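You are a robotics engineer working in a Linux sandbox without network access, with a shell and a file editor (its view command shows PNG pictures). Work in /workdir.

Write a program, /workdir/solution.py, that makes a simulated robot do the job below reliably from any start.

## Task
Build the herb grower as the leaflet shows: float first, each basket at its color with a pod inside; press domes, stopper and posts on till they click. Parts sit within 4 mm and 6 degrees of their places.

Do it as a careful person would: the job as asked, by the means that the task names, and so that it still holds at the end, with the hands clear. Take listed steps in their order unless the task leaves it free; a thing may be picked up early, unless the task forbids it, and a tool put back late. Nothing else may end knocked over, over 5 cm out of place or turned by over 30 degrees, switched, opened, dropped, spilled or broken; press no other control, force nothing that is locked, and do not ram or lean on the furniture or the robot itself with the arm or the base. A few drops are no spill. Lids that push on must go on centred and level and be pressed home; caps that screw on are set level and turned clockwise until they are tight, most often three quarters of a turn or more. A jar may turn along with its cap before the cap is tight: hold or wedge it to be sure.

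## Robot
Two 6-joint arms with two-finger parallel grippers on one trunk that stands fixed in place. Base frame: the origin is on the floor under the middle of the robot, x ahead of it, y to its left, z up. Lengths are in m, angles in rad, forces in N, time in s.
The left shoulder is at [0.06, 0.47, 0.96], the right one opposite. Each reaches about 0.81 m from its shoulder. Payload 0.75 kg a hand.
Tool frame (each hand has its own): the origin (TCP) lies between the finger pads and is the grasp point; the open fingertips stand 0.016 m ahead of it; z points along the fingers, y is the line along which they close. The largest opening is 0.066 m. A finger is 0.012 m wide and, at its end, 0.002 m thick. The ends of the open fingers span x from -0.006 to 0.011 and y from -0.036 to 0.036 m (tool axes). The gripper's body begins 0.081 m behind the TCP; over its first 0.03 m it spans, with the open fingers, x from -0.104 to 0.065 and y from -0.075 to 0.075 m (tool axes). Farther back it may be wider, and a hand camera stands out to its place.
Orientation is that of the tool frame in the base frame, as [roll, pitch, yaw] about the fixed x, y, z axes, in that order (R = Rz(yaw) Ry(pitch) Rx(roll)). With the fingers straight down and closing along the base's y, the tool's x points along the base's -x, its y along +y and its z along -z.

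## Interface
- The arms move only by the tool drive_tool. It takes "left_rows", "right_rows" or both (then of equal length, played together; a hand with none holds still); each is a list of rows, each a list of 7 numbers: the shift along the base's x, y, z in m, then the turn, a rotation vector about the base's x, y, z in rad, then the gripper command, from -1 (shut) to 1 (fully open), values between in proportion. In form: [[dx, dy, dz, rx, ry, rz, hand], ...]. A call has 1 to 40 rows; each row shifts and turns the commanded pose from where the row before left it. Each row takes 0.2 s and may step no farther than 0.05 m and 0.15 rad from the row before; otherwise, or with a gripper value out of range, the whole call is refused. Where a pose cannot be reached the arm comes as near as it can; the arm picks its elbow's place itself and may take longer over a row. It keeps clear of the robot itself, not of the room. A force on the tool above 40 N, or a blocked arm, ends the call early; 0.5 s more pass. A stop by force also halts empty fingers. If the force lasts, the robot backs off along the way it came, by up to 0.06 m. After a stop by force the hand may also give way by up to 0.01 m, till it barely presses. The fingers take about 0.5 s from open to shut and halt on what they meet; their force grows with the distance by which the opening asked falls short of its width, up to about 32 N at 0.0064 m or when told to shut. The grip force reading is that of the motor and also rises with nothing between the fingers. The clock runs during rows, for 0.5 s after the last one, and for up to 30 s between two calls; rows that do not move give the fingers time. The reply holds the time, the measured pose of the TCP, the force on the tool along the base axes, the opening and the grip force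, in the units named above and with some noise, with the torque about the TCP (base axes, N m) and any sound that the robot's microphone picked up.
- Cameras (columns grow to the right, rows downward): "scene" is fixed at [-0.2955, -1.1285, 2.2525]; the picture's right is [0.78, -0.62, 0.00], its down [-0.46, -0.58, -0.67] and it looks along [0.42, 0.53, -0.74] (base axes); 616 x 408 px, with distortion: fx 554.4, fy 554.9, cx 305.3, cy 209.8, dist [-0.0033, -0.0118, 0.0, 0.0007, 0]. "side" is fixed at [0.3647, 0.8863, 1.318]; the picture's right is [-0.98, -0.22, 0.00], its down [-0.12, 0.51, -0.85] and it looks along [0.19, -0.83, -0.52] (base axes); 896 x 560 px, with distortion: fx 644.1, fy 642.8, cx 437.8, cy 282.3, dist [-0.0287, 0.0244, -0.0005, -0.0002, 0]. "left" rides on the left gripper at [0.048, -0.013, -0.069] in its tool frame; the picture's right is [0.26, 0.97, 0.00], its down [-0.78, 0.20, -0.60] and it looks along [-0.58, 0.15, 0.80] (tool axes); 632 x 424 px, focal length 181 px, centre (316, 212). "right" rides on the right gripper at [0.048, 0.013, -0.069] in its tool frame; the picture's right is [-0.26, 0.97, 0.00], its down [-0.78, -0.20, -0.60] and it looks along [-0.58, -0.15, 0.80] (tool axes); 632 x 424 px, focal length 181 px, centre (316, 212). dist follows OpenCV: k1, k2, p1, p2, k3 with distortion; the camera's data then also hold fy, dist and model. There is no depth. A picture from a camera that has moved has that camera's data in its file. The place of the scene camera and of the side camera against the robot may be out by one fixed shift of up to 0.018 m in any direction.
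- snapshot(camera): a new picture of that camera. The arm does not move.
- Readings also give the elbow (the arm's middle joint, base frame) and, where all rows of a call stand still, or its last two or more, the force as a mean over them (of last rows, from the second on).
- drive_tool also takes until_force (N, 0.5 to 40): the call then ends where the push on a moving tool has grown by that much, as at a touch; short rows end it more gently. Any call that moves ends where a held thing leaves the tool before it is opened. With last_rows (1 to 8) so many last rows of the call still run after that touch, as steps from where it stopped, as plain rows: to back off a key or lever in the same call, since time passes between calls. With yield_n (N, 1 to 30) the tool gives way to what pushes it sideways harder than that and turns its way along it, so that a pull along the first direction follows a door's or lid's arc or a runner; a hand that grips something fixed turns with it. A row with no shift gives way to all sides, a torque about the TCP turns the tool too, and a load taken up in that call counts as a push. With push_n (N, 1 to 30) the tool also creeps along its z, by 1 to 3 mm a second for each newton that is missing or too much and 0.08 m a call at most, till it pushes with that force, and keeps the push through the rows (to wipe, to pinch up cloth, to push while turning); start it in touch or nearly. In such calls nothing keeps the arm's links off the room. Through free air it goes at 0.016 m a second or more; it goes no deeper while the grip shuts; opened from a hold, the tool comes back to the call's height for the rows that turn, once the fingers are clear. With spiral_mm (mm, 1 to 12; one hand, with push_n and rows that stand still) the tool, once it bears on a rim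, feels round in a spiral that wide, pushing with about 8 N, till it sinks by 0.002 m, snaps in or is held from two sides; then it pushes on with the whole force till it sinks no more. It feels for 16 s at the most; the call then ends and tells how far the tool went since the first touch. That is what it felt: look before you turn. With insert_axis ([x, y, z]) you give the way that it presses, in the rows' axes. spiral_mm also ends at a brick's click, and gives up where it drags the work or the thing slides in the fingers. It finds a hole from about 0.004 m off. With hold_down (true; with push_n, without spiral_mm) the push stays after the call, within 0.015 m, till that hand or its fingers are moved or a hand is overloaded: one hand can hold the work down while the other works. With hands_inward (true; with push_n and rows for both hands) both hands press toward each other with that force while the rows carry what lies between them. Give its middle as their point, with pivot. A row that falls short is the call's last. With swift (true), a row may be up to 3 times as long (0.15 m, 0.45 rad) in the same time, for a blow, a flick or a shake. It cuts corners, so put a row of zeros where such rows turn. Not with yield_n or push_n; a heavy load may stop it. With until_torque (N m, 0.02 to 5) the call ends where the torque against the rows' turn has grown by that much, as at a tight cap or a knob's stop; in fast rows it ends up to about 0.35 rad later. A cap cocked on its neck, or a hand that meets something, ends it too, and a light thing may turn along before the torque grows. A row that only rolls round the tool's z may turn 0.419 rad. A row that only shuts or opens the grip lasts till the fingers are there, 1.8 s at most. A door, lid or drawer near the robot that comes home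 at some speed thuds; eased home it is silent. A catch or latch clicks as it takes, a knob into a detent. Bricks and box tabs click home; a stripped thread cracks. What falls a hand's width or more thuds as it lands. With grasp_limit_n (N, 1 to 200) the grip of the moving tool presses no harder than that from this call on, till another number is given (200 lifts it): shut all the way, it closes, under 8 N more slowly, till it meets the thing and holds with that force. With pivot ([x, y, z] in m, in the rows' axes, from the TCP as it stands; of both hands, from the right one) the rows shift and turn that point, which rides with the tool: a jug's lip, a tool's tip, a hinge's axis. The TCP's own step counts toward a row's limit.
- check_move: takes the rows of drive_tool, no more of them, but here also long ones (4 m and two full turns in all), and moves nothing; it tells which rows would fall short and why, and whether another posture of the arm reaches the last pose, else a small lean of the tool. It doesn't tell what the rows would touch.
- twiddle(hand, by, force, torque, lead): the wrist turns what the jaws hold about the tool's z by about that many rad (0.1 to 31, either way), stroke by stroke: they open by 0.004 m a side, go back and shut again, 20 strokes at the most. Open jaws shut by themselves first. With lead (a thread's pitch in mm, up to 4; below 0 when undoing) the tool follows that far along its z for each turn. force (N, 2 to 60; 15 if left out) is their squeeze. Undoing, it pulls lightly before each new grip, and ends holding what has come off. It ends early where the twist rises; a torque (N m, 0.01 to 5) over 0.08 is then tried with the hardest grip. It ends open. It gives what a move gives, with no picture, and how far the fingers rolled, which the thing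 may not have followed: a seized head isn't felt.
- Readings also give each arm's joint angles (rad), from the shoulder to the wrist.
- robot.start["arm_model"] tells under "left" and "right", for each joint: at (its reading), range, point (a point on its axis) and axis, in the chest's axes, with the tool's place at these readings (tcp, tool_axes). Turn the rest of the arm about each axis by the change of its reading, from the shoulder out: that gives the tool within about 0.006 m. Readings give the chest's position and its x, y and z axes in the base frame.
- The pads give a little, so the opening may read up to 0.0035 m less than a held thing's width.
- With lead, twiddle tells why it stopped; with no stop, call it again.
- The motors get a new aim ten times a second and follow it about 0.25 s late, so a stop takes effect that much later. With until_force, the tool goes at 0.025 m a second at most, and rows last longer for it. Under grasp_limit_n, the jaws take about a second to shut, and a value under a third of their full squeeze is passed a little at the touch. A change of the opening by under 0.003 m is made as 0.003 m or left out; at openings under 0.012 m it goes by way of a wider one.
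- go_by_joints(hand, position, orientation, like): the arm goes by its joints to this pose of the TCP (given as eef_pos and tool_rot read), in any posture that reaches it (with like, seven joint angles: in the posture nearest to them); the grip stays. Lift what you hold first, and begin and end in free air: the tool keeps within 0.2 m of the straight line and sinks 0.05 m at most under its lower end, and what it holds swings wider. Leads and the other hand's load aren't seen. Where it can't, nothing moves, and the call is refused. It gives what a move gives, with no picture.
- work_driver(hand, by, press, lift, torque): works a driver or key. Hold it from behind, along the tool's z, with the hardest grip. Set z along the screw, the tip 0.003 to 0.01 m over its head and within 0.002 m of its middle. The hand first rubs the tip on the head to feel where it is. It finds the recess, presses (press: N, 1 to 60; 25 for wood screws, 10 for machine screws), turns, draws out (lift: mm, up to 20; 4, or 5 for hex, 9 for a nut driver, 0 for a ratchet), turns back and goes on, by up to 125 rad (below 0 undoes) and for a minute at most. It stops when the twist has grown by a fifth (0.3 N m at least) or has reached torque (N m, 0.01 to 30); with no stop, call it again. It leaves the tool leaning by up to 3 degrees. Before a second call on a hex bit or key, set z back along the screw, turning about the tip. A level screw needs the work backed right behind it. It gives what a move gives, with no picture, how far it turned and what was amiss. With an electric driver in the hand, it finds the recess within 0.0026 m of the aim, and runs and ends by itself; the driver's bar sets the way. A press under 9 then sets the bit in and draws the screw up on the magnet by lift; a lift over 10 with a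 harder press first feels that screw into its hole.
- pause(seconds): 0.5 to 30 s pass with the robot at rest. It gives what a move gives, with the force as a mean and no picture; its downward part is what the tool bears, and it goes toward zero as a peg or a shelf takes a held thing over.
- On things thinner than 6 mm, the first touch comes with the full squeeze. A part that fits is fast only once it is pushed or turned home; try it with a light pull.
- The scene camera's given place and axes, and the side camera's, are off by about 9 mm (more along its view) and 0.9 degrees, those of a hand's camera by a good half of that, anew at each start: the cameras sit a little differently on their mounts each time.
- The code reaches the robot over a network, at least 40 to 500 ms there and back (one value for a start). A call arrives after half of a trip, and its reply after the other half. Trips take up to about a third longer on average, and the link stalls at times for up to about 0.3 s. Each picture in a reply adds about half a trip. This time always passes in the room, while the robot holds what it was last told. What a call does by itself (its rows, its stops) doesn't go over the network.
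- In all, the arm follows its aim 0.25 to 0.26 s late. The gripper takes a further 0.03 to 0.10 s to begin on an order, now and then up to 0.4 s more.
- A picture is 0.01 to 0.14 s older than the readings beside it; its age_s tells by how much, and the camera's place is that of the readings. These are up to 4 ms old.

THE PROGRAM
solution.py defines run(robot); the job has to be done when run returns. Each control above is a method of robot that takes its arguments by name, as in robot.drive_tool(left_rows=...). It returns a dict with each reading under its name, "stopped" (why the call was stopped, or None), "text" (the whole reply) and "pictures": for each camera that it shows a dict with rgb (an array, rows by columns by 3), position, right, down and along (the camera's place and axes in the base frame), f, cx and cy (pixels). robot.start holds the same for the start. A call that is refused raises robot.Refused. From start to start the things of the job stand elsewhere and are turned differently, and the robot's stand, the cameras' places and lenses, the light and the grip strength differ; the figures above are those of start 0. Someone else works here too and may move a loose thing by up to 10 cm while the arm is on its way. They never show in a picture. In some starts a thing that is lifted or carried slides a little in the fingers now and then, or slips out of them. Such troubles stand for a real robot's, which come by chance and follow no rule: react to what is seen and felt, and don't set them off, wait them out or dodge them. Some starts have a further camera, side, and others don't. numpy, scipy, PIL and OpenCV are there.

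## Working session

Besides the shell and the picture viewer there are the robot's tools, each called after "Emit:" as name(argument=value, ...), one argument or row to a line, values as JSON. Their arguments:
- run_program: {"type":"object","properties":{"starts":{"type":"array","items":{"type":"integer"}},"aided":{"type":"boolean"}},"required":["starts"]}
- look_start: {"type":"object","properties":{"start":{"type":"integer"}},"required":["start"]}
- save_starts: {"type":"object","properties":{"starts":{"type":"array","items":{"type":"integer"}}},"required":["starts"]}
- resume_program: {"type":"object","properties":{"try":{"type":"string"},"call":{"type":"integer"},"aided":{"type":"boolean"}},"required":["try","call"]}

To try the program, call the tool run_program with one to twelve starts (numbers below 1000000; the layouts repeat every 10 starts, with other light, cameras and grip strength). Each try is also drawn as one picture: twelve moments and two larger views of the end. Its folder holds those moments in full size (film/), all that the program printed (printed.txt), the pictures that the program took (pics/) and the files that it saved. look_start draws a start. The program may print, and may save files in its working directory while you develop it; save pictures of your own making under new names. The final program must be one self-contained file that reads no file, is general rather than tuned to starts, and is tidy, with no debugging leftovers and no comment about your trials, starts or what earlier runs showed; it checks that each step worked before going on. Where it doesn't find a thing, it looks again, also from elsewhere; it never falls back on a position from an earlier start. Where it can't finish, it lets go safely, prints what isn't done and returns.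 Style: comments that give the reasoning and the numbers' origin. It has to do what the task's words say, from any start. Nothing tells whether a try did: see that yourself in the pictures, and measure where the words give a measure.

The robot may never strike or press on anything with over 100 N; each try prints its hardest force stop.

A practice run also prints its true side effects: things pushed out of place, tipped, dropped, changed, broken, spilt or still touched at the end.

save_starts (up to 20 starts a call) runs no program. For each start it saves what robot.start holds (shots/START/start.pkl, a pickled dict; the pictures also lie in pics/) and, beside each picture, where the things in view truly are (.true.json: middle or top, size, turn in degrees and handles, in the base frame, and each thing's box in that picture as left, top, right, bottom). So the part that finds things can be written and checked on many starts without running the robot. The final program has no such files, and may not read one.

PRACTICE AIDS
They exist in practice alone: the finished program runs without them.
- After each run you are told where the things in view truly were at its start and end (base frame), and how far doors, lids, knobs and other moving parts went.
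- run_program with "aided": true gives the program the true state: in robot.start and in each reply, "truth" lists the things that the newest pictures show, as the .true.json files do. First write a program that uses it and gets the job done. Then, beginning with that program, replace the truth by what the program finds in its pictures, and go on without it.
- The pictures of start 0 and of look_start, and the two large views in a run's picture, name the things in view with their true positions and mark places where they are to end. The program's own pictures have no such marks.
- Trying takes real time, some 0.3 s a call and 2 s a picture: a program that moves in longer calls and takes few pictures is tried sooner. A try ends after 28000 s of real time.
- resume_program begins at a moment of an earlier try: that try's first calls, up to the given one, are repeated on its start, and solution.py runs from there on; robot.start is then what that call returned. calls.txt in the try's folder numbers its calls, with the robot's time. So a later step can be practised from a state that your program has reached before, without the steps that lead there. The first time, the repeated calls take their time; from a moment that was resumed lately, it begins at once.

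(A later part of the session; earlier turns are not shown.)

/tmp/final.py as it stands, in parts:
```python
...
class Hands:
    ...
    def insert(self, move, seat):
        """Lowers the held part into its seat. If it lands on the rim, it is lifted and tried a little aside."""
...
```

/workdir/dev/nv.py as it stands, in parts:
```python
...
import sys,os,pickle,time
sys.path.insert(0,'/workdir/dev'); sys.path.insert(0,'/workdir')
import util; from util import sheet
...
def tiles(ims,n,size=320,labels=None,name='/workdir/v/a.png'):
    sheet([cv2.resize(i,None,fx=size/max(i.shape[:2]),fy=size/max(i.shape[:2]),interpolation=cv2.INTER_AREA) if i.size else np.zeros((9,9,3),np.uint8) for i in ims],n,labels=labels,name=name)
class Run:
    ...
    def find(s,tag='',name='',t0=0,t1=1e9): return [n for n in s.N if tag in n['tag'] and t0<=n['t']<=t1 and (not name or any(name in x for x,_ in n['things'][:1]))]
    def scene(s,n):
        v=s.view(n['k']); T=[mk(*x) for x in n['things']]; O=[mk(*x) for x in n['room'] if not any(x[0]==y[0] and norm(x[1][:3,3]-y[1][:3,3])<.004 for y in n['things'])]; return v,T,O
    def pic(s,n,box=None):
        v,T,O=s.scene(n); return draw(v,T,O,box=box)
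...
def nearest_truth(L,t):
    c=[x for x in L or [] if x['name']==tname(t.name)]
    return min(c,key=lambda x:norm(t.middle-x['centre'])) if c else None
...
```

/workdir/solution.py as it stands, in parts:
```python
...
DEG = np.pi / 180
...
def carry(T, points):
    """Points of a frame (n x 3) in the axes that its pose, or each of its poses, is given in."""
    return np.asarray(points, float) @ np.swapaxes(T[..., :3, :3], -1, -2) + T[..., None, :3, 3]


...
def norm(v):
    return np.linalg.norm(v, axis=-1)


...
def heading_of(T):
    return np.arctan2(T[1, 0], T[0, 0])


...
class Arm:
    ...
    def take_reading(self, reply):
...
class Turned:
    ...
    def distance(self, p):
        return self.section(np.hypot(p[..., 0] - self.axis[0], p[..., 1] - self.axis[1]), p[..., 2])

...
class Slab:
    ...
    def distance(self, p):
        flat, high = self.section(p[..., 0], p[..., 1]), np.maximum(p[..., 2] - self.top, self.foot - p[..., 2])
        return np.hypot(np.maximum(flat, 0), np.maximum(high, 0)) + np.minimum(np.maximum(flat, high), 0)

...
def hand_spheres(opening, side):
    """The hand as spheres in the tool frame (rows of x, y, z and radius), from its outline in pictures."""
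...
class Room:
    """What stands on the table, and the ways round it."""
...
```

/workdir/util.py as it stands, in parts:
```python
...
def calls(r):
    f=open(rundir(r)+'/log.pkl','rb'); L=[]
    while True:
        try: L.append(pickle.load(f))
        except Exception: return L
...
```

View /workdir/runs/022_start401/film.png

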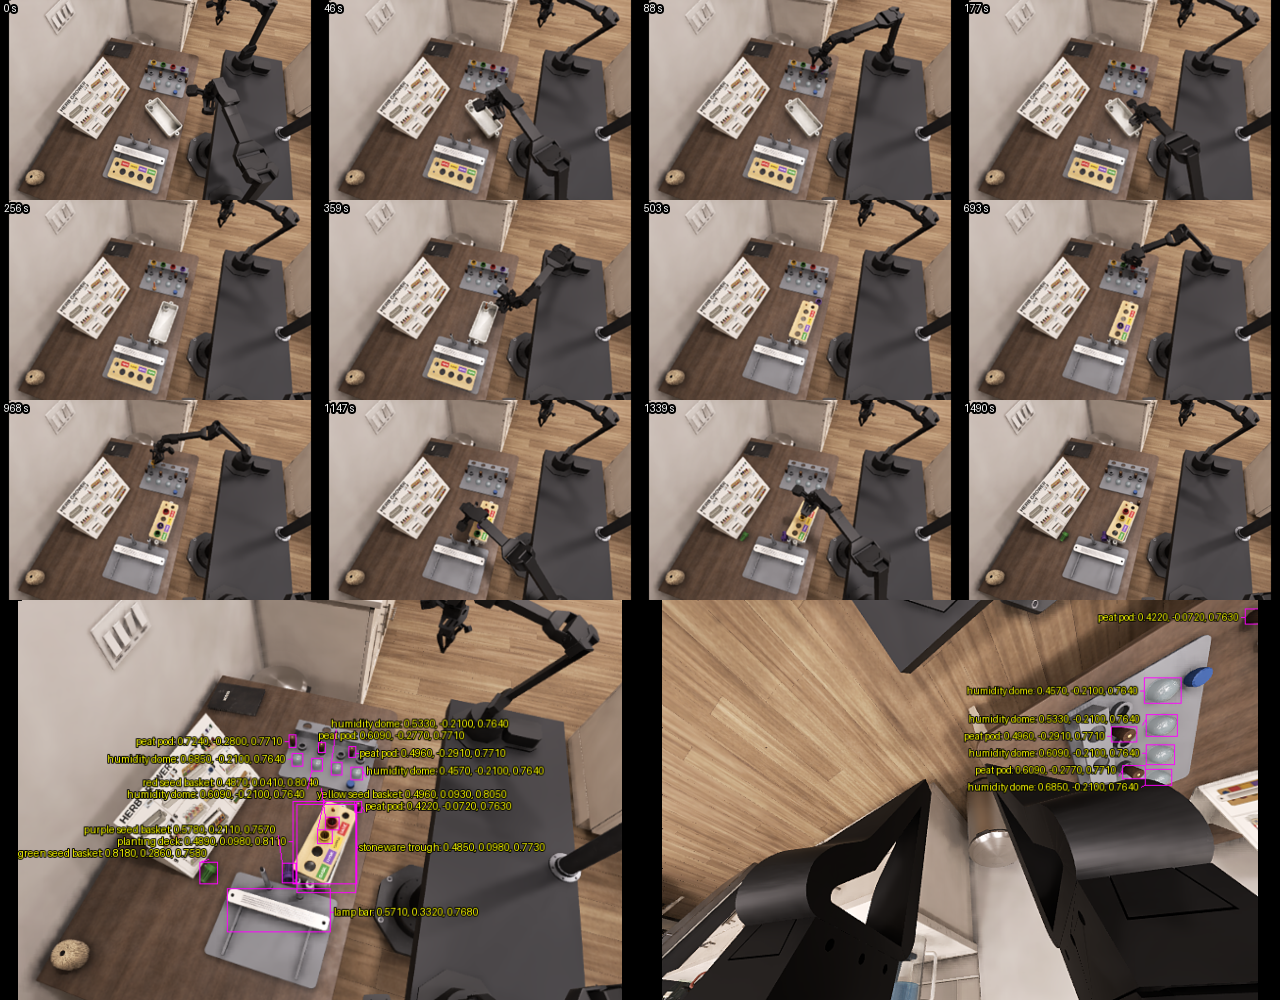

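```bash
cd /workdir && ls runs/022_start400 runs/022_start413 runs/022_start409; tail -3 runs/022_start400/out.txt runs/022_start409/out.txt 2>/dev/null| cut -c1-150; awk '$1>=1225 && $1<=1335' runs/022_start401/out.txt | cut -c1-150; cat > /tmp/a.py <<'EOF'
import sys; sys.path.insert(0,'/workdir'); import util, numpy as np
np.set_printoptions(precision=3,suppress=True,linewidth=200)
L=util.calls('/workdir/runs/022_start401')
for k,(nm,kw,rep) in enumerate(L):
    t=rep.get('time_s',0)
    if 1268<t<1325:
        P=[(x['name'][:5],np.round(np.array(x['centre'])*1000).astype(int).tolist(),x['tilt']) for x in rep.get('truth',[]) if any(s in x['name'] for s in('deck','green','purple'))]
        print(k,round(t),np.array(rep['left_eef_pos']),rep['left_wrist_force'],rep['left_joint angles'],P[:2])
EOF
python /tmp/a.py
```

```text
runs/022_start400:
log.pkl
notes.pkl
out.txt
pics
printed.txt
solution.py

runs/022_start409:
log.pkl
notes.pkl
out.txt
pics
printed.txt
solution.py

runs/022_start413:
log.pkl
notes.pkl
out.txt
pics
printed.txt
solution.py
1230 confirm pod 0.81 0.43 [-2.4 -1.7 -0.1] [-0.   0.  -0.1]
1230   [109] set down
1230 pick pod left 2.79
1245 locate pod 0.87 0.68 lean 0.86 [425.8 -73.  763. ] [-0.3 -0.3 -0.8]
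1245   [111] inspect
1245   [111] inspect
1245 confirm stopper 0.88 0.84 [ 0.5  0.5 -0.1] [0.  0.  0.2]
1245 pick pod left 2.52
1253 confirm pod 0.78 0.6 [-0.1 -0.4  0. ] [0. 0. 0.]
1253   [112] hover
1261 down [5.3 1.5 1.3 0.7 2.3 9.8] tilt 20.0
1264 down [ 5.2  2.   1.9 -1.  -0.3  7.1] tilt 20.0
1267 down [ 5.2  1.4  4.  -0.1 -1.3  6.3] tilt 20.0
1270 down [ 4.5  2.7  3.  -2.7 -3.   4.4] tilt 20.0
1273 down [ 4.6  1.7  1.5  0.9 -4.   5.5] tilt 20.0
1276 down [ 4.   2.6 -0.2 -0.8 -1.6  8. ] tilt 20.0
1279 down [ 4.4  1.9  0.7 -3.3 -3.   7.6] tilt 20.0
1282 down [ 5.   1.2  4.1 -5.3 -3.7  3.8] tilt 20.0
1285 down [ 6.   0.6  5.3 -4.8 -7.1 10.6] tilt 20.0
1290 TROUBLE the fingers did not close well on the pod
1300 locate pod 0.87 0.62 lean 1.7 [426.2 -73.1 762.5] [ 0.5  0.4 -0.5]
1300   [114] inspect
1300   [114] inspect
1300 confirm stopper 0.88 0.8 [ 0.5 -0.2 -0.3] [0.  0.  0.3]
1300 pick pod left 2.93
1304 confirm pod 0.78 0.58 [-0.3  0.  -0. ] [ 0.   0.  -0.3]
1304   [115] hover
1312 down [ 1.4  3.3 -5.6  8.3  6.5 13.6] tilt 20.0
1315 down [ 0.7  3.1 -5.3  7.7  9.6  7.1] tilt 20.0
1318 down [ 1.6  4.1 -3.7  8.4 14.9 20.9] tilt 20.0
1320    ! 538 heard: thud
1321 down [-0.7  0.2 -1.4  4.1  2.7 -0.8] tilt 20.0
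1324 shut pod 23.9 24.5 7.0 [-1.5  0.2 -2.   5.9  4.3 -2.5]
1326 in hand pod 0 0.66 0.72 first 0.66 0.72 [-0.6  0.2 -0.8] [0.1 0.5 0.1] w 23.9
1326   [116] held
1326 picked pod askew False False -0.6 0.66
1326 place pod left True 1.48
1332 in hand pod 0 0.63 0.72 first 0.63 0.72 [-0.6  0.2 -0.8] [ 0.3  0.5 -0. ] w 23.9
1332   [117] held
1332 confirm deck 0.33 1 [-0.3  0.4 -1.7] [-0.2 -0.1  0.1]
1332   [117] work gone
1332 TROUBLE the trough is not where it was
508 1269 [ 0.413 -0.074  0.786] [-13.3, 22.2, 1.8] [1.051, 1.115, 0.0, 0.672, -0.209, 1.059, -2.604] [('plant', [481, 95, 807], 0), ('green', [496, 195, 801], 0)]
509 1270 [ 0.413 -0.074  0.785] [8.4, -13.3, -3.1] [1.051, 1.115, 0.0, 0.677, -0.209, 1.054, -2.604] [('plant', [481, 95, 807], 0), ('green', [496, 195, 801], 0)]
510 1272 [ 0.412 -0.073  0.786] [12.5, -23.1, -6.6] [1.049, 1.105, 0.0, 0.698, -0.206, 1.042, -2.608] [('plant', [481, 96, 807], 0), ('green', [496, 195, 801], 0)]
511 1273 [ 0.413 -0.073  0.786] [3.8, -6.3, -1.4] [1.049, 1.103, 0.0, 0.696, -0.206, 1.044, -2.606] [('plant', [481, 96, 807], 0), ('green', [496, 195, 801], 0)]
512 1274 [ 0.413 -0.073  0.788] [-13.2, 21.3, 2.1] [1.051, 1.108, 0.0, 0.681, -0.209, 1.054, -2.606] [('plant', [481, 96, 807], 0), ('green', [496, 195, 801], 0)]
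513 1276 [ 0.413 -0.074  0.788] [0.0, 1.2, -2.2] [1.051, 1.11, 0.0, 0.679, -0.208, 1.054, -2.608] [('plant', [481, 96, 807], 0), ('green', [496, 195, 801], 0)]
514 1277 [ 0.413 -0.073  0.788] [-3.3, 4.4, 0.1] [1.051, 1.11, 0.0, 0.679, -0.208, 1.058, -2.608] [('plant', [481, 96, 807], 0), ('green', [496, 195, 801], 0)]
515 1279 [ 0.413 -0.073  0.787] [2.5, -6.0, -1.8] [1.051, 1.108, 0.0, 0.682, -0.208, 1.056, -2.608] [('plant', [481, 96, 807], 0), ('green', [495, 196, 801], 0)]
516 1280 [ 0.413 -0.073  0.788] [-0.7, -0.6, -1.7] [1.051, 1.108, 0.0, 0.679, -0.211, 1.056, -2.601] [('plant', [481, 96, 807], 0), ('green', [495, 196, 801], 0)]
517 1282 [ 0.412 -0.072  0.784] [7.3, -13.3, -3.6] [1.051, 1.108, 0.0, 0.696, -0.211, 1.045, -2.601] [('plant', [481, 96, 807], 0), ('green', [495, 196, 801], 0)]
518 1283 [ 0.413 -0.072  0.786] [0.7, -3.7, -8.0] [1.049, 1.105, 0.0, 0.695, -0.208, 1.047, -2.608] [('plant', [481, 96, 807], 0), ('green', [495, 196, 801], 0)]
519 1285 [ 0.411 -0.072  0.783] [11.4, -20.0, -4.1] [1.051, 1.105, 0.0, 0.707, -0.206, 1.037, -2.608] [('plant', [481, 96, 807], 0), ('green', [495, 196, 801], 0)]
520 1286 [ 0.412 -0.072  0.785] [-4.8, 5.2, 1.0] [1.049, 1.103, 0.0, 0.702, -0.204, 1.038, -2.609] [('plant', [481, 96, 807], 0), ('green', [495, 196, 801], 0)]
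521 1288 [ 0.41  -0.071  0.779] [12.2, -21.8, -4.4] [1.051, 1.103, 0.0, 0.721, -0.204, 1.028, -2.609] [('plant', [481, 96, 807], 0), ('green', [495, 196, 801], 0)]
522 1290 [ 0.41  -0.072  0.833] [1.6, -2.9, -6.9] [1.051, 1.038, 0.0, 0.665, -0.192, 1.145, -2.637] [('plant', [481, 96, 807], 0), ('green', [495, 196, 801], 0)]
523 1296 [ 0.415 -0.017  0.863] [11.5, -12.1, -5.9] [0.833, 0.625, 0.0, 1.524, 0.895, 0.431, -1.257] [('plant', [481, 96, 807], 0), ('green', [495, 196, 801], 0)]
525 1300 [ 0.394 -0.066  0.878] [-9.6, 23.0, -0.9] [1.166, 1.007, 0.0, 0.635, -0.518, 1.307, 1.213] [('plant', [481, 96, 807], 0), ('green', [495, 196, 801], 0)]
527 1304 [ 0.424 -0.073  0.844] [4.0, -7.4, 2.2] [1.033, 1.066, 0.0, 0.578, -0.188, 1.18, 0.466] [('plant', [481, 96, 807], 0), ('green', [495, 196, 801], 0)]
529 1307 [ 0.421 -0.071  0.806] [3.2, -4.8, 3.6] [1.037, 1.089, 0.0, 0.658, -0.195, 1.089, 0.485] [('plant', [481, 96, 807], 0), ('green', [495, 196, 801], 0)]
530 1308 [ 0.42  -0.073  0.807] [-4.5, 6.7, 1.9] [1.037, 1.094, 0.0, 0.646, -0.185, 1.096, 0.475] [('plant', [481, 96, 807], 0), ('green', [495, 196, 801], 0)]
531 1309 [ 0.42  -0.073  0.807] [-6.1, 9.2, 1.9] [1.037, 1.094, 0.0, 0.644, -0.185, 1.096, 0.475] [('plant', [481, 96, 807], 0), ('green', [495, 196, 801], 0)]
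532 1311 [ 0.419 -0.076  0.794] [-4.1, 6.6, 7.4] [1.04, 1.11, 0.0, 0.66, -0.194, 1.052, 0.476] [('plant', [481, 96, 807], 0), ('green', [495, 196, 801], 0)]
533 1312 [ 0.42  -0.076  0.795] [-7.3, 12.6, -0.9] [1.038, 1.112, 0.0, 0.656, -0.192, 1.054, 0.475] [('plant', [481, 96, 807], 0), ('green', [495, 196, 801], 0)]
534 1314 [ 0.421 -0.076  0.794] [-10.1, 18.6, 4.0] [1.038, 1.115, 0.0, 0.649, -0.199, 1.059, 0.482] [('plant', [481, 96, 807], 0), ('green', [495, 196, 801], 0)]
535 1315 [ 0.421 -0.076  0.794] [10.7, -20.6, -1.6] [1.038, 1.117, 0.0, 0.646, -0.197, 1.059, 0.482] [('plant', [481, 96, 807], 0), ('green', [495, 196, 801], 0)]
536 1317 [ 0.42  -0.076  0.793] [5.5, -12.1, 5.4] [1.04, 1.117, 0.0, 0.651, -0.197, 1.052, 0.476] [('plant', [481, 96, 807], 0), ('green', [495, 196, 801], 0)]
537 1318 [ 0.42  -0.077  0.793] [7.2, -12.3, -3.1] [1.04, 1.112, 0.0, 0.663, -0.199, 1.042, 0.473] [('plant', [481, 97, 807], 0), ('green', [495, 196, 801], 0)]
538 1320 [ 0.422 -0.073  0.789] [-12.8, 21.6, 2.9] [1.033, 1.115, 0.0, 0.665, -0.194, 1.047, 0.485] [('plant', [489, 98, 811], 2), ('green', [820, 286, 758], 77)]
539 1321 [ 0.422 -0.073  0.79 ] [1.2, -2.5, -0.3] [1.033, 1.117, 0.0, 0.656, -0.194, 1.056, 0.485] [('plant', [489, 98, 811], 2), ('green', [818, 286, 758], 77)]
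540 1324 [ 0.423 -0.073  0.791] [-2.6, 5.4, -0.2] [1.033, 1.117, 0.0, 0.654, -0.195, 1.056, 0.487] [('plant', [489, 98, 811], 2), ('green', [818, 286, 758], 77)]
```

```bash
cd /workdir && for s in 400 403 404 405 406 407 408 409 413; do echo "$s: $(tail -n1 runs/022_start$s/out.txt | cut -c1-110) | $(ls -l --time-style=+%H:%M runs/022_start$s/out.txt | awk '{print $6}') $(cat runs/022_start$s/printed.txt | tail -n2 | cut -c1-200)"; done; ls -l --time-style=+%H:%M runs/022_start{401,402,418}/out.txt runs/022_start401/solution.py | awk '{print $6,$7}'; cat > /tmp/a.py <<'EOF'
import sys; sys.path.insert(0,'/workdir/dev')
from nv import *
r=Run('022_start401'); a=r.arms['left']; H=r.find('hover','pod',1250,1310)
for n,ks in zip(H,((508,521),(533,537,538))):
    v,T,O=r.scene(n); room=Room(); room.things=O; room.table=n['table']
    print('pod',T[0].middle*1000,nearest_truth(r.P[n['k']]['truth'],T[0])['centre'],[(t.name,(t.middle*1000).round(1),round(heading_of(t.pose)/DEG,1)) for t in O if t.name in('deck','trough')],[(x['centre'],x['yaw']) for x in r.L[533][2]['truth'] if 'deck' in x['name'] or 'trough' in x['name']])
    for k in ks:
        a.take_reading(r.L[k][2]); S=hand_spheres(a.opening,1); P=carry(a.tool,S[:,:3])
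        print(k,a.opening,[(t.name,round(float(d.min())*1000,1),(S[d.argmin()]*1000).round(0)) for t in O if norm(t.middle-a.tcp)<.25 for d in [t.distance(P,.05)-S[:,3]] if d.min()<.012])
tiles([r.pic(x) for x in H],2,760)
EOF
cd dev; python /tmp/a.py; awk '$1>=1174 && $1<=1230' ../runs/022_start401/out.txt | grep -E 'pick|place|set down'
```

```text
400: 971 pick pod left 1.47 | 03:33 
403: 1044 ===== pod in the purple basket | 04:09 
404: 986 TROUBLE the yellow basket is not where it was | 04:09 
405: 946   [110] line up | 04:09 
406: 850   [100] inspect | 03:32 
407: 980 pick yellow basket left 3.72 | 04:09 
408: 981 short -2.91 [-1.4  1.4 -2.9  1.3  4.2  0.6] | 03:33 
409: 1015   [127] line up | 04:09 
413: 1012 ===== pod in the yellow basket | 04:09 
04:18 runs/022_start401/out.txt
03:07 runs/022_start401/solution.py
04:27 runs/022_start402/out.txt
04:28 runs/022_start418/out.txt
pod [425.6 -73.5 763. ] [0.423, -0.073, 0.763] [('trough', array([483.1,  96.6, 774. ]), np.float64(-93.4)), ('deck', array([483. ,  95.2, 811.7]), np.float64(-93.7))] [([0.481, 0.096, 0.773], -94.0), ([0.481, 0.096, 0.807], -93.0)]
508 0.0358 [('trough', 10.5, array([-11., -26., -30.,   8.])), ('deck', 6.8, array([ -4., -42., -49.,  13.]))]
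521 0.0358 [('trough', 6.2, array([ -4., -42., -49.,  13.])), ('deck', -0.1, array([ -4., -42., -49.,  13.]))]
pod [425.8 -73.  762.4] [0.423, -0.073, 0.763] [('trough', array([483.1,  96.6, 774. ]), np.float64(-93.4)), ('deck', array([483. ,  95.2, 811.7]), np.float64(-93.7))] [([0.481, 0.096, 0.773], -94.0), ([0.481, 0.096, 0.807], -93.0)]
533 0.0358 [('trough', 10.3, array([ 14.,  24., -19.,   6.])), ('deck', 6.5, array([ 16.,  26., -30.,   8.]))]
537 0.0358 [('trough', 10.0, array([ 16.,  26., -30.,   8.])), ('deck', 6.2, array([ 16.,  26., -30.,   8.]))]
538 0.0358 [('trough', 5.0, array([ 16.,  26., -30.,   8.])), ('deck', 1.6, array([ 16.,  26., -30.,   8.]))]
1189 pick pod right 3.26
1209 picked pod askew False False -0.6 0.71
1209 place pod right False 3.27
1224 set down [ 1.9  0.4  0.9  5.1 -3.2  1.6] [426.  -72.  740.4]
1230   [109] set down
1230 pick pod left 2.79
```

View /workdir/v/a.png

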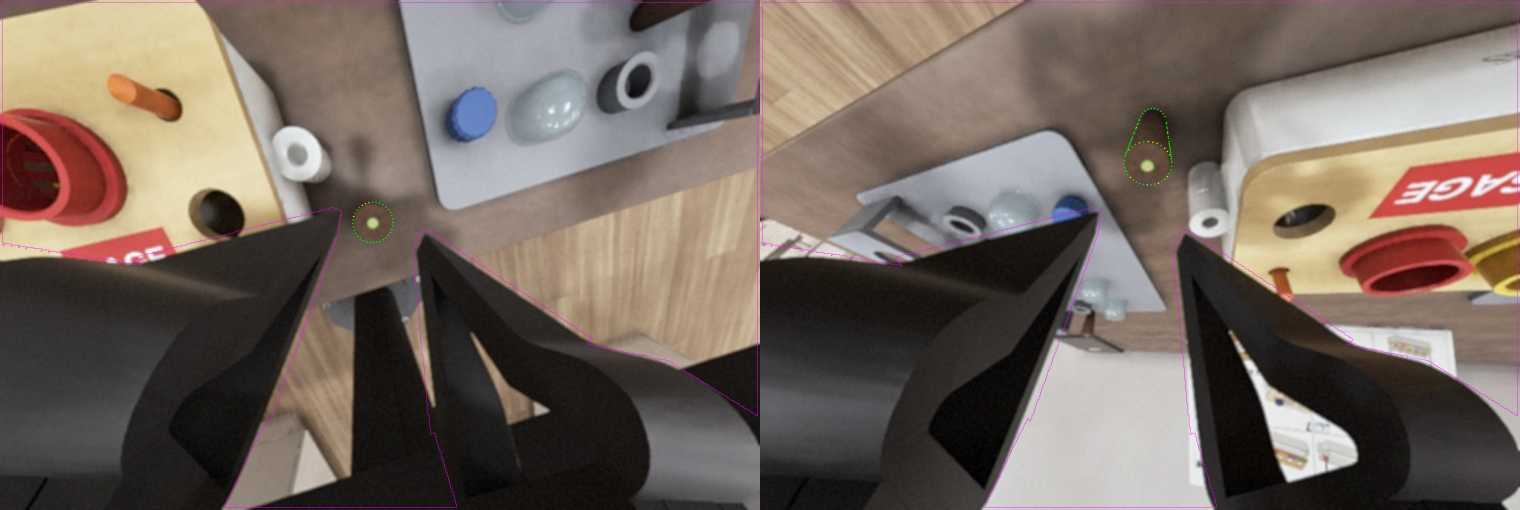

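```bash
cd /workdir && cat > /tmp/a.py <<'EOF'
import glob,re,numpy as np
S=[]
for f in sorted(glob.glob('/workdir/runs/0(1[5-9]|2[0-2])'.replace('(1[5-9]|2[0-2])','[12][0-9]')+'_start*/out.txt')):
    if int(f.split('/')[-2][:3])<17: continue
    cur=[];name=''
    for l in open(f):
        if ' pick ' in l or ' pinch ' in l: name=' '.join(l.split()[2:5])
        m=re.match(r'(\d+) down \[(.*)\] tilt (\S+)',l)
        if m: cur.append(np.array(m[2].split(),float)); t=m[1]; tilt=m[3]
        elif cur and (' shut ' in l or 'TROUBLE' in l):
            S.append((f.split('/')[-2],t,name,tilt,' shut ' in l,np.array(cur))); cur=[]
n=np.array([len(s[5]) for s in S]); print(len(S),np.bincount(n),'failed',np.bincount(n[[not s[4] for s in S]]))
for s in S:
    g=s[5]
    if len(g)>=4 : print(s[0][4:],s[1],s[2],s[3][:2],'ok' if s[4] else 'FAIL',len(g),'mean',g[:,:3].mean(0).round(1),'sd',g[:,:3].std(0).round(1))
EOF
python /tmp/a.py
```

```text
2132 [   0 1208  553  219   75   32   12   10    8   15] failed [ 0 10  4  3  1  0  1  1  1 13]
start300 157 left 0.37 -3.85 0. ok 4 mean [-0.4  0.5 -1.8] sd [0.7 0.8 2.1]
start300 217 float right 2.19 10 ok 4 mean [-0.4  0.3 -1.5] sd [1.2 0.6 2.1]
start301 2232 stopper left 1.97 20 ok 4 mean [ 0.4 -0.2  0.9] sd [0.7 1.1 2.1]
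start302 364 deck left 1.62 10 ok 4 mean [1.4 0.2 1.9] sd [0.4 0.2 1. ]
start302 593 green basket left 40 ok 6 mean [ 0.8 -1.6  4. ] sd [0.5 0.7 1.6]
start302 1411 dome right 1.51 10 ok 4 mean [-1.1 -1.1 -0.2] sd [1.6 1.  1.1]
start304 754 yellow basket right 46 ok 5 mean [-1.4 -1.  -2.9] sd [1.3 0.6 2. ]
start305 630 green basket right 10 ok 5 mean [-0.8  0.  -2.5] sd [0.9 0.3 1.2]
start305 763 yellow basket right 30 ok 4 mean [-0.2  0.1 -0.3] sd [0.9 0.5 2. ]
start307 1239 pod right 3.32 30 ok 7 mean [0.2 0.4 0.3] sd [1.4 0.6 3.2]
start307 1392 dome left 1.13 16 ok 5 mean [-0.6  1.1 -2.4] sd [0.4 1.  0.8]
start307 1663 dome left 0.8 0. ok 5 mean [ 0.4 -0.5  0.3] sd [1.1 1.2 1.4]
start308 485 red basket right 10 ok 4 mean [-0.3  0.  -0.8] sd [0.7 0.4 1.8]
start308 1607 dome right 2.36 20 ok 4 mean [0.  0.7 0.6] sd [0.9 0.8 1.8]
start309 1504 dome left 1.93 10 ok 4 mean [ 0.6 -0.7 -0.3] sd [1.2 0.5 2.1]
start317 238 float left 5.87 58 FAIL 9 mean [-0.4  0.8 -3.9] sd [0.1 0.1 0. ]
start317 292 float left 6.05 49 FAIL 9 mean [ 0.   2.3 -3.9] sd [0.6 0.3 0.4]
start317 345 float left 6.1 50 FAIL 9 mean [-0.7  1.3 -5. ] sd [0.1 0.3 0.1]
start317 400 float left 5.96 49 FAIL 9 mean [-0.7  1.4 -4.4] sd [0.2 0.4 0.1]
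start317 447 float left 5.84 47 ok 7 mean [-0.4  0.6 -2.8] sd [0.2 0.5 0.1]
start317 1044 yellow basket right 40 FAIL 9 mean [-1.1 -2.6 -3.4] sd [0.4 0.9 0.7]
start319 1156 pod left 1.65 10 ok 7 mean [ 0.2  0.7 -2.7] sd [1.3 1.3 2.2]
start319 1323 pod left 1.66 10 ok 6 mean [ 1.4 -0.5  3. ] sd [1.5 1.1 2.3]
start319 1671 dome left 1.78 20 ok 5 mean [ 0.8 -1.3  0.4] sd [0.9 1.  2.1]
start320 992 pod left 1.07 10 ok 5 mean [ 0.6  1.1 -0.3] sd [0.5 0.6 2.1]
start320 1710 dome right 5.25 45 ok 4 mean [-0.  -1.8 -1.2] sd [1.1 0.3 1.9]
start321 1233 pod left 2.54 20 FAIL 9 mean [ 4.8  2.8 -0.3] sd [1.  1.4 2.6]
start321 1309 pod left 2.52 20 ok 4 mean [ 1.5 -1.5  4.4] sd [1.2 0.5 2.8]
start321 1326 pod left 2.52 20 ok 4 mean [ 0.6  0.5 -0.7] sd [0.8 1.  3.6]
start321 2568 post left 0.8 0. ok 5 mean [2.  0.5 1.7] sd [1.1 0.9 0.8]
start322 942 pod right 4.74 35 ok 4 mean [-1.3 -0.  -2.2] sd [0.4 1.  0.6]
start322 1723 post left 3.68 35 ok 4 mean [ 0.3 -0.4  0.9] sd [0.7 0.8 1.4]
start323 180 float right 3.09 30 ok 5 mean [0.5 0.8 1.2] sd [0.9 0.6 3. ]
start323 925 pod right 1.82 0. ok 4 mean [-0.4  1.2  0.1] sd [1.3 1.3 1.1]
start323 1293 pod right 2.71 20 FAIL 4 mean [2.3 1.2 6. ] sd [2.5 0.8 5.8]
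start323 1332 pod right 2.69 20 ok 5 mean [ 0.   0.  -1.1] sd [1.6 0.8 2.9]
start323 1938 dome right 2.1 20 ok 4 mean [ 0.5 -0.  -0. ] sd [1.9 1.4 3. ]
start323 2503 post left 13.02 33 ok 7 mean [-2.8 -0.  -5. ] sd [1.4 0.4 1.9]
start323 2663 post left 11.58 44 FAIL 9 mean [-2.5  3.9 -8.9] sd [0.5 0.8 0.9]
start323 2741 post left 5.77 46 ok 9 mean [-1.7  2.4 -5.5] sd [0.8 1.  1.6]
start323 2887 post left 0.8 0. ok 4 mean [ 1.2 -0.2  2.4] sd [0.5 0.8 0.6]
start323 3046 lamp bar left 0. ok 4 mean [ 1.4  0.3 -0.2] sd [1.5 0.7 1.9]
start325 155 left 0.07 1.5 0. ok 6 mean [ 1.4 -0.9  0.4] sd [1.7 0.8 3.2]
start325 214 float right 3.79 40 ok 4 mean [1.  0.5 0.9] sd [0.9 1.  1.6]
start325 458 purple basket left 0. ok 4 mean [-1.1  0.2 -2.6] sd [1.2 1.6 1.8]
start325 1148 pod left 0.83 0. ok 4 mean [-0.8  0.3 -0.4] sd [0.8 0.7 1.8]
start325 1478 dome left 0.9 0. ok 5 mean [-0.  -0.6  1.5] sd [1.1 1.3 1.4]
start325 1590 dome left 0.83 0. ok 5 mean [-0.3 -0.6 -0.9] sd [0.9 1.5 2. ]
start325 1768 stopper left 4.37 54 ok 4 mean [-1.2  2.1 -3.5] sd [0.8 0.7 1.1]
start326 171 float left 2.91 30 ok 4 mean [-0.4 -1.5  0.6] sd [0.8 1.1 2.5]
start326 1389 dome right 1.97 10 ok 7 mean [ 0.8  1.  -0. ] sd [1.4 1.5 3.4]
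start326 1447 dome left 1.02 10 ok 4 mean [ 1.5 -2.   0.5] sd [0.4 0.4 0.9]
start327 711 yellow basket right 36 ok 7 mean [-2.3 -0.8 -4. ] sd [0.3 0.3 0.6]
start329 1084 pod right 4.06 30 ok 5 mean [-1.5  0.1 -2.4] sd [1.  0.2 1.5]
start329 1256 dome right 2.58 0. ok 5 mean [-1.3 -0.1 -2.7] sd [0.3 0.5 0.4]
start329 1558 dome left 1.81 20 ok 4 mean [-1.   1.6 -4. ] sd [0.9 1.5 3.1]
start333 1495 dome right 2.09 10 ok 4 mean [ 0.4  1.1 -0.7] sd [0.8 0.6 1.4]
start333 1677 dome left 0.8 0. ok 4 mean [0.7 0.  0.6] sd [0.6 1.6 1.1]
start334 1869 dome left 1.77 10 ok 4 mean [ 0.3 -0.3  2.1] sd [0.4 0.6 1.4]
start334 2211 post left 1.02 10 ok 4 mean [-0.  -0.4  0. ] sd [1.8 0.4 2.5]
start340 1294 pod right 3.02 30 ok 4 mean [-0.5 -0.3 -1.4] sd [1.7 0.7 2.4]
start340 1754 dome right 5.3 45 ok 4 mean [-1.4 -1.4 -3.2] sd [0.4 0.8 1. ]
start343 1207 pod right 2.72 20 ok 4 mean [1.  0.4 3.7] sd [1.4 0.7 3.5]
start344 1070 pod left 1.34 10 ok 5 mean [-0.1 -0.6  0.5] sd [0.9 0.9 2.1]
start344 1558 dome right 3.69 20 ok 6 mean [1.5 0.6 1.8] sd [1.  0.6 2.4]
start345 613 green basket right 10 ok 4 mean [-2.2 -0.6 -2.8] sd [0.5 0.5 0.5]
start345 1019 pod left 1.08 10 ok 4 mean [ 1.  -1.9 -1.1] sd [0.5 0.5 0.6]
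start345 1577 dome right 2.45 20 ok 5 mean [0.9 1.1 0.8] sd [0.9 1.6 2.3]
start346 933 pod left 1.02 10 ok 8 mean [ 0.6 -0.7  1.5] sd [1.5 1.5 2.9]
start346 1575 dome left 1.02 10 ok 4 mean [ 0.4 -0.8  1. ] sd [1.5 1.6 1.7]
start347 1372 pod right 3.37 30 ok 4 mean [ 0.1 -0.3 -2.7] sd [1.2 0.7 2. ]
start347 1534 dome left 1.14 18 ok 4 mean [ 0.2 -0.3  0.4] sd [0.9 1.3 1.8]
start348 1593 dome right 2.32 20 ok 4 mean [ 0.4 -0.6 -2.2] sd [0.5 0.5 1.1]
start348 1717 dome right 3.87 30 ok 7 mean [-1.4 -1.2 -5.1] sd [0.9 0.6 2. ]
start349 1784 dome left 1.93 10 ok 5 mean [ 0.4 -1.7  1.2] sd [0.5 0.6 1.8]
start353 900 pod left 1.02 10 ok 5 mean [-0.4  0.3 -0.4] sd [1.3 1.3 1.8]
start354 871 yellow basket left 10 ok 4 mean [-0.8  1.9 -1.9] sd [0.3 0.6 1.3]
start354 1433 dome left 2.78 30 ok 4 mean [-0.3  0.7 -1.9] sd [0.4 0.4 1.4]
start354 2071 stopper left 2.05 20 ok 4 mean [-0.6  0.6 -1.4] sd [1.6 1.9 3.7]
start350 578 red basket left 10 ok 4 mean [ 1.4 -2.2  3.4] sd [0.8 1.  1.9]
start350 705 green basket left 10 ok 4 mean [ 0.8 -0.4  0.7] sd [0.3 1.2 1.7]
start351 210 float right 3.12 20 ok 5 mean [-0.7 -0.4 -4.1] sd [1.1 0.4 2.3]
start351 1400 dome left 1.33 10 ok 4 mean [-0.1  0.1  1. ] sd [0.7 1.8 2.2]
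start352 588 green basket left 40 ok 6 mean [-1.2  0.1 -0.7] sd [1.4 1.  3.2]
start352 1290 dome right 7.74 43 FAIL 9 mean [-0.1 -1.6 -3.9] sd [1.1 1.  1. ]
start352 1582 dome right 7.22 35 FAIL 9 mean [-0.6 -3.1 -3.4] sd [0.4 0.6 0.6]
start352 1625 dome right 7.14 35 FAIL 9 mean [-2.  -0.8 -5.5] sd [1.1 1.  1.7]
start352 1664 dome right 7.43 45 ok 8 mean [-1.4 -1.4 -2.9] sd [1.  0.3 0.4]
start355 255 float right 3.77 40 ok 4 mean [-0.8 -0.6 -2. ] sd [1.7 0.7 4. ]
start355 1284 pod left 0.83 0. ok 4 mean [-1.2 -0.4 -1.6] sd [0.9 1.1 1.4]
start355 2128 post left 1.02 10 ok 4 mean [-0.   0.2  0.9] sd [0.9 1.4 1.5]
start356 1161 pod right 2.75 30 ok 4 mean [-0.3  0.2 -0.2] sd [1.1 0.5 2.1]
start356 2134 dome right 10 45 FAIL 9 mean [-2.7 -1.6 -7.6] sd [1.1 0.7 2.5]
start357 247 float left 5.96 58 ok 8 mean [-0.1  2.  -4.1] sd [0.6 0.5 0.1]
start357 829 yellow basket right 29 ok 7 mean [-2.  -0.6 -5.9] sd [1.4 1.2 3.1]
start357 1236 pod left 0.8 0. ok 5 mean [ 0.3 -0.1  0.2] sd [0.9 1.2 2.5]
start357 1604 dome left 1.15 16 ok 4 mean [-0.1  0.2 -1.2] sd [0.6 2.3 1.9]
start357 1770 dome left 1.71 20 ok 4 mean [-1.2  1.5 -1.5] sd [0.5 0.6 0.9]
start357 1855 dome right 2.21 20 ok 5 mean [1.3 0.2 1.9] sd [1.4 0.7 2. ]
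start358 1319 pod right 3.99 30 ok 4 mean [-1.3 -0.5 -3.1] sd [0.6 0.1 1.2]
start359 1792 dome left 1.79 20 ok 4 mean [-0.4 -0.7  0.1] sd [0.7 1.4 1.5]
start359 1913 dome left 1.94 20 ok 4 mean [ 1.4 -2.3  1.5] sd [0.2 0.5 1.1]
start362 1428 post left 1.02 10 ok 6 mean [ 1.  -0.7 -0.4] sd [0.7 0.2 2.2]
start363 183 float right 3.14 30 ok 4 mean [0.1 0.1 0.5] sd [1.1 0.7 3.4]
start363 639 red basket left 0. FAIL 6 mean [-1.5  1.8 -3.9] sd [0.7 1.3 1.8]
start363 939 yellow basket left 0. ok 4 mean [-0.2  0.8 -1.6] sd [0.3 0.4 0.9]
start363 1792 dome left 0.8 0. ok 6 mean [ 1.4  0.1 -0.9] sd [1.3 1.3 1.8]
start372 1226 dome right 6.43 35 FAIL 9 mean [-1.8 -2.1 -3.9] sd [0.5 0.6 0.7]
start380 1451 dome left 1.26 10 ok 5 mean [-0.2 -0.8 -0.2] sd [0.8 1.5 2.2]
start380 1519 dome right 2.2 10 ok 5 mean [-1.1 -0.4 -1.1] sd [2.  1.2 2.6]
start380 1799 dome left 1.21 10 ok 8 mean [ 1.  -1.8  2.7] sd [1.4 0.9 1.3]
start381 586 red basket left 10 ok 4 mean [-0.3  0.  -2. ] sd [0.6 0.7 0.5]
start381 1340 pod right 3.43 30 FAIL 8 mean [-2.1 -0.6 -5.5] sd [1.6 0.8 3.9]
start381 1376 pod right 3.43 30 FAIL 7 mean [-2.9 -1.2 -6.7] sd [1.5 0.5 2.8]
start381 1565 dome left 1.22 10 ok 5 mean [ 0.8 -1.6 -0.4] sd [1.  1.3 2.9]
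start381 1747 dome right 2.23 10 ok 4 mean [-0.4  0.7  1.6] sd [1.  0.2 1.1]
start381 1820 dome left 1.23 10 ok 6 mean [ 1.  -0.2  1.5] sd [1.2 1.5 2.6]
start381 2066 stopper left 1.94 20 ok 4 mean [-0.5  0.6 -0.8] sd [1.1 2.1 3.1]
start382 1249 dome right 7.09 45 ok 4 mean [-0.5 -1.  -2.4] sd [0.3 0.4 0.4]
start384 1302 pod right 3.16 30 ok 8 mean [-0.3 -0.4 -0.6] sd [1.5 0.6 4.1]
start385 1244 pod right 3.01 30 ok 5 mean [0.7 0.6 2.7] sd [0.8 0.5 2.3]
start386 1610 dome right 4.86 45 ok 4 mean [1.4 0.8 1.6] sd [0.5 0.5 0.4]
start387 2145 post left 2.82 30 ok 4 mean [ 0.2  0.7 -1. ] sd [0.5 0.6 2.1]
start389 854 yellow basket left 0. ok 4 mean [ 1.8 -1.2  1.5] sd [0.2 0.4 0.7]
start389 1086 pod right 2.07 0. ok 5 mean [0.1 0.3 0.7] sd [1.1 0.7 2.7]
start389 1758 dome left 2.87 20 ok 4 mean [-0.9  0.9 -3. ] sd [0.9 1.4 2.2]
start394 1156 pod right 8.98 13 ok 9 mean [-3.1 -0.7 -3.8] sd [0.8 0.5 0.5]
start394 1782 dome right 5.61 40 ok 5 mean [-0.3  0.1 -0.2] sd [1.2 0.5 2.3]
start396 178 float left 2.91 30 ok 6 mean [-0.4 -0.  -1.4] sd [0.9 1.  3.1]
start396 1005 pod right 1.82 0. ok 6 mean [1.5 1.2 1.5] sd [0.3 0.6 0.8]
start397 168 float left 7.04 22 ok 5 mean [-2.1  2.1 -5. ] sd [0.6 0.6 0.8]
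start397 1287 pod right 3.34 30 ok 4 mean [ 0.2  0.1 -2.2] sd [2.  0.3 3.1]
start400 591 red basket left 10 ok 4 mean [ 1.9 -1.9 -0.3] sd [1.2 1.1 1.5]
start400 882 yellow basket left 10 ok 4 mean [ 0.4 -1.8  2.2] sd [0.3 1.1 1.5]
start401 228 left 0.84 3.05 20 ok 4 mean [-1.2 -1.8  1.4] sd [1.2 1.  3.2]
start401 830 green basket left 20 ok 5 mean [0.5 0.7 0.7] sd [0.7 0.9 2.2]
start401 1070 yellow basket right 20 ok 4 mean [1.5 0.3 0.9] sd [1.  1.2 2.4]
start401 1285 pod left 2.52 20 FAIL 9 mean [4.9 1.7 2.4] sd [0.6 0.6 1.7]
start401 1321 pod left 2.93 20 ok 4 mean [ 0.8  2.7 -4. ] sd [0.9 1.5 1.7]
start402 329 deck left 1.65 10 ok 4 mean [ 0.5 -0.9  0.3] sd [1.2 0.6 1.7]
start402 548 green basket left 30 ok 8 mean [ 0.3 -0.2 -1.2] sd [1.2 1.2 3.9]
start402 1134 pod right 4.55 40 ok 7 mean [ 0.2 -0.5 -1.3] sd [1.2 0.8 3.6]
start402 1182 pod right 1.2 10 ok 4 mean [-0.4 -0.  -1.7] sd [1.  0.9 0.5]
start403 189 float right 3.1 30 ok 6 mean [0.5 0.7 2.5] sd [1.5 1.4 4.2]
start403 596 green basket right 0. ok 4 mean [-0.6  0.3 -1.1] sd [2.1 1.  2.9]
start403 965 pod left 1.02 10 ok 5 mean [-1.5  1.8 -3.3] sd [0.4 0.7 1.4]
start405 159 left 0.07 1.52 0. ok 5 mean [ 0.4  0.3 -1.3] sd [1.1 0.7 1.9]
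start406 678 yellow basket right 20 ok 4 mean [-0.  -0.1 -1.2] sd [1.1 0.6 2.8]
start408 369 purple basket left 10 ok 5 mean [ 0.5 -0.  -1.9] sd [0.5 1.  0.8]
start409 695 yellow basket right 50 ok 8 mean [-0.8 -0.1 -6.2] sd [0.5 0.5 1.1]
start418 173 float left 2.89 30 ok 5 mean [ 0.9 -0.7 -0.4] sd [0.9 1.3 2.7]
start418 1217 pod right 3.96 30 ok 4 mean [-0.3  0.1 -2.8] sd [0.6 0.4 0.7]
```

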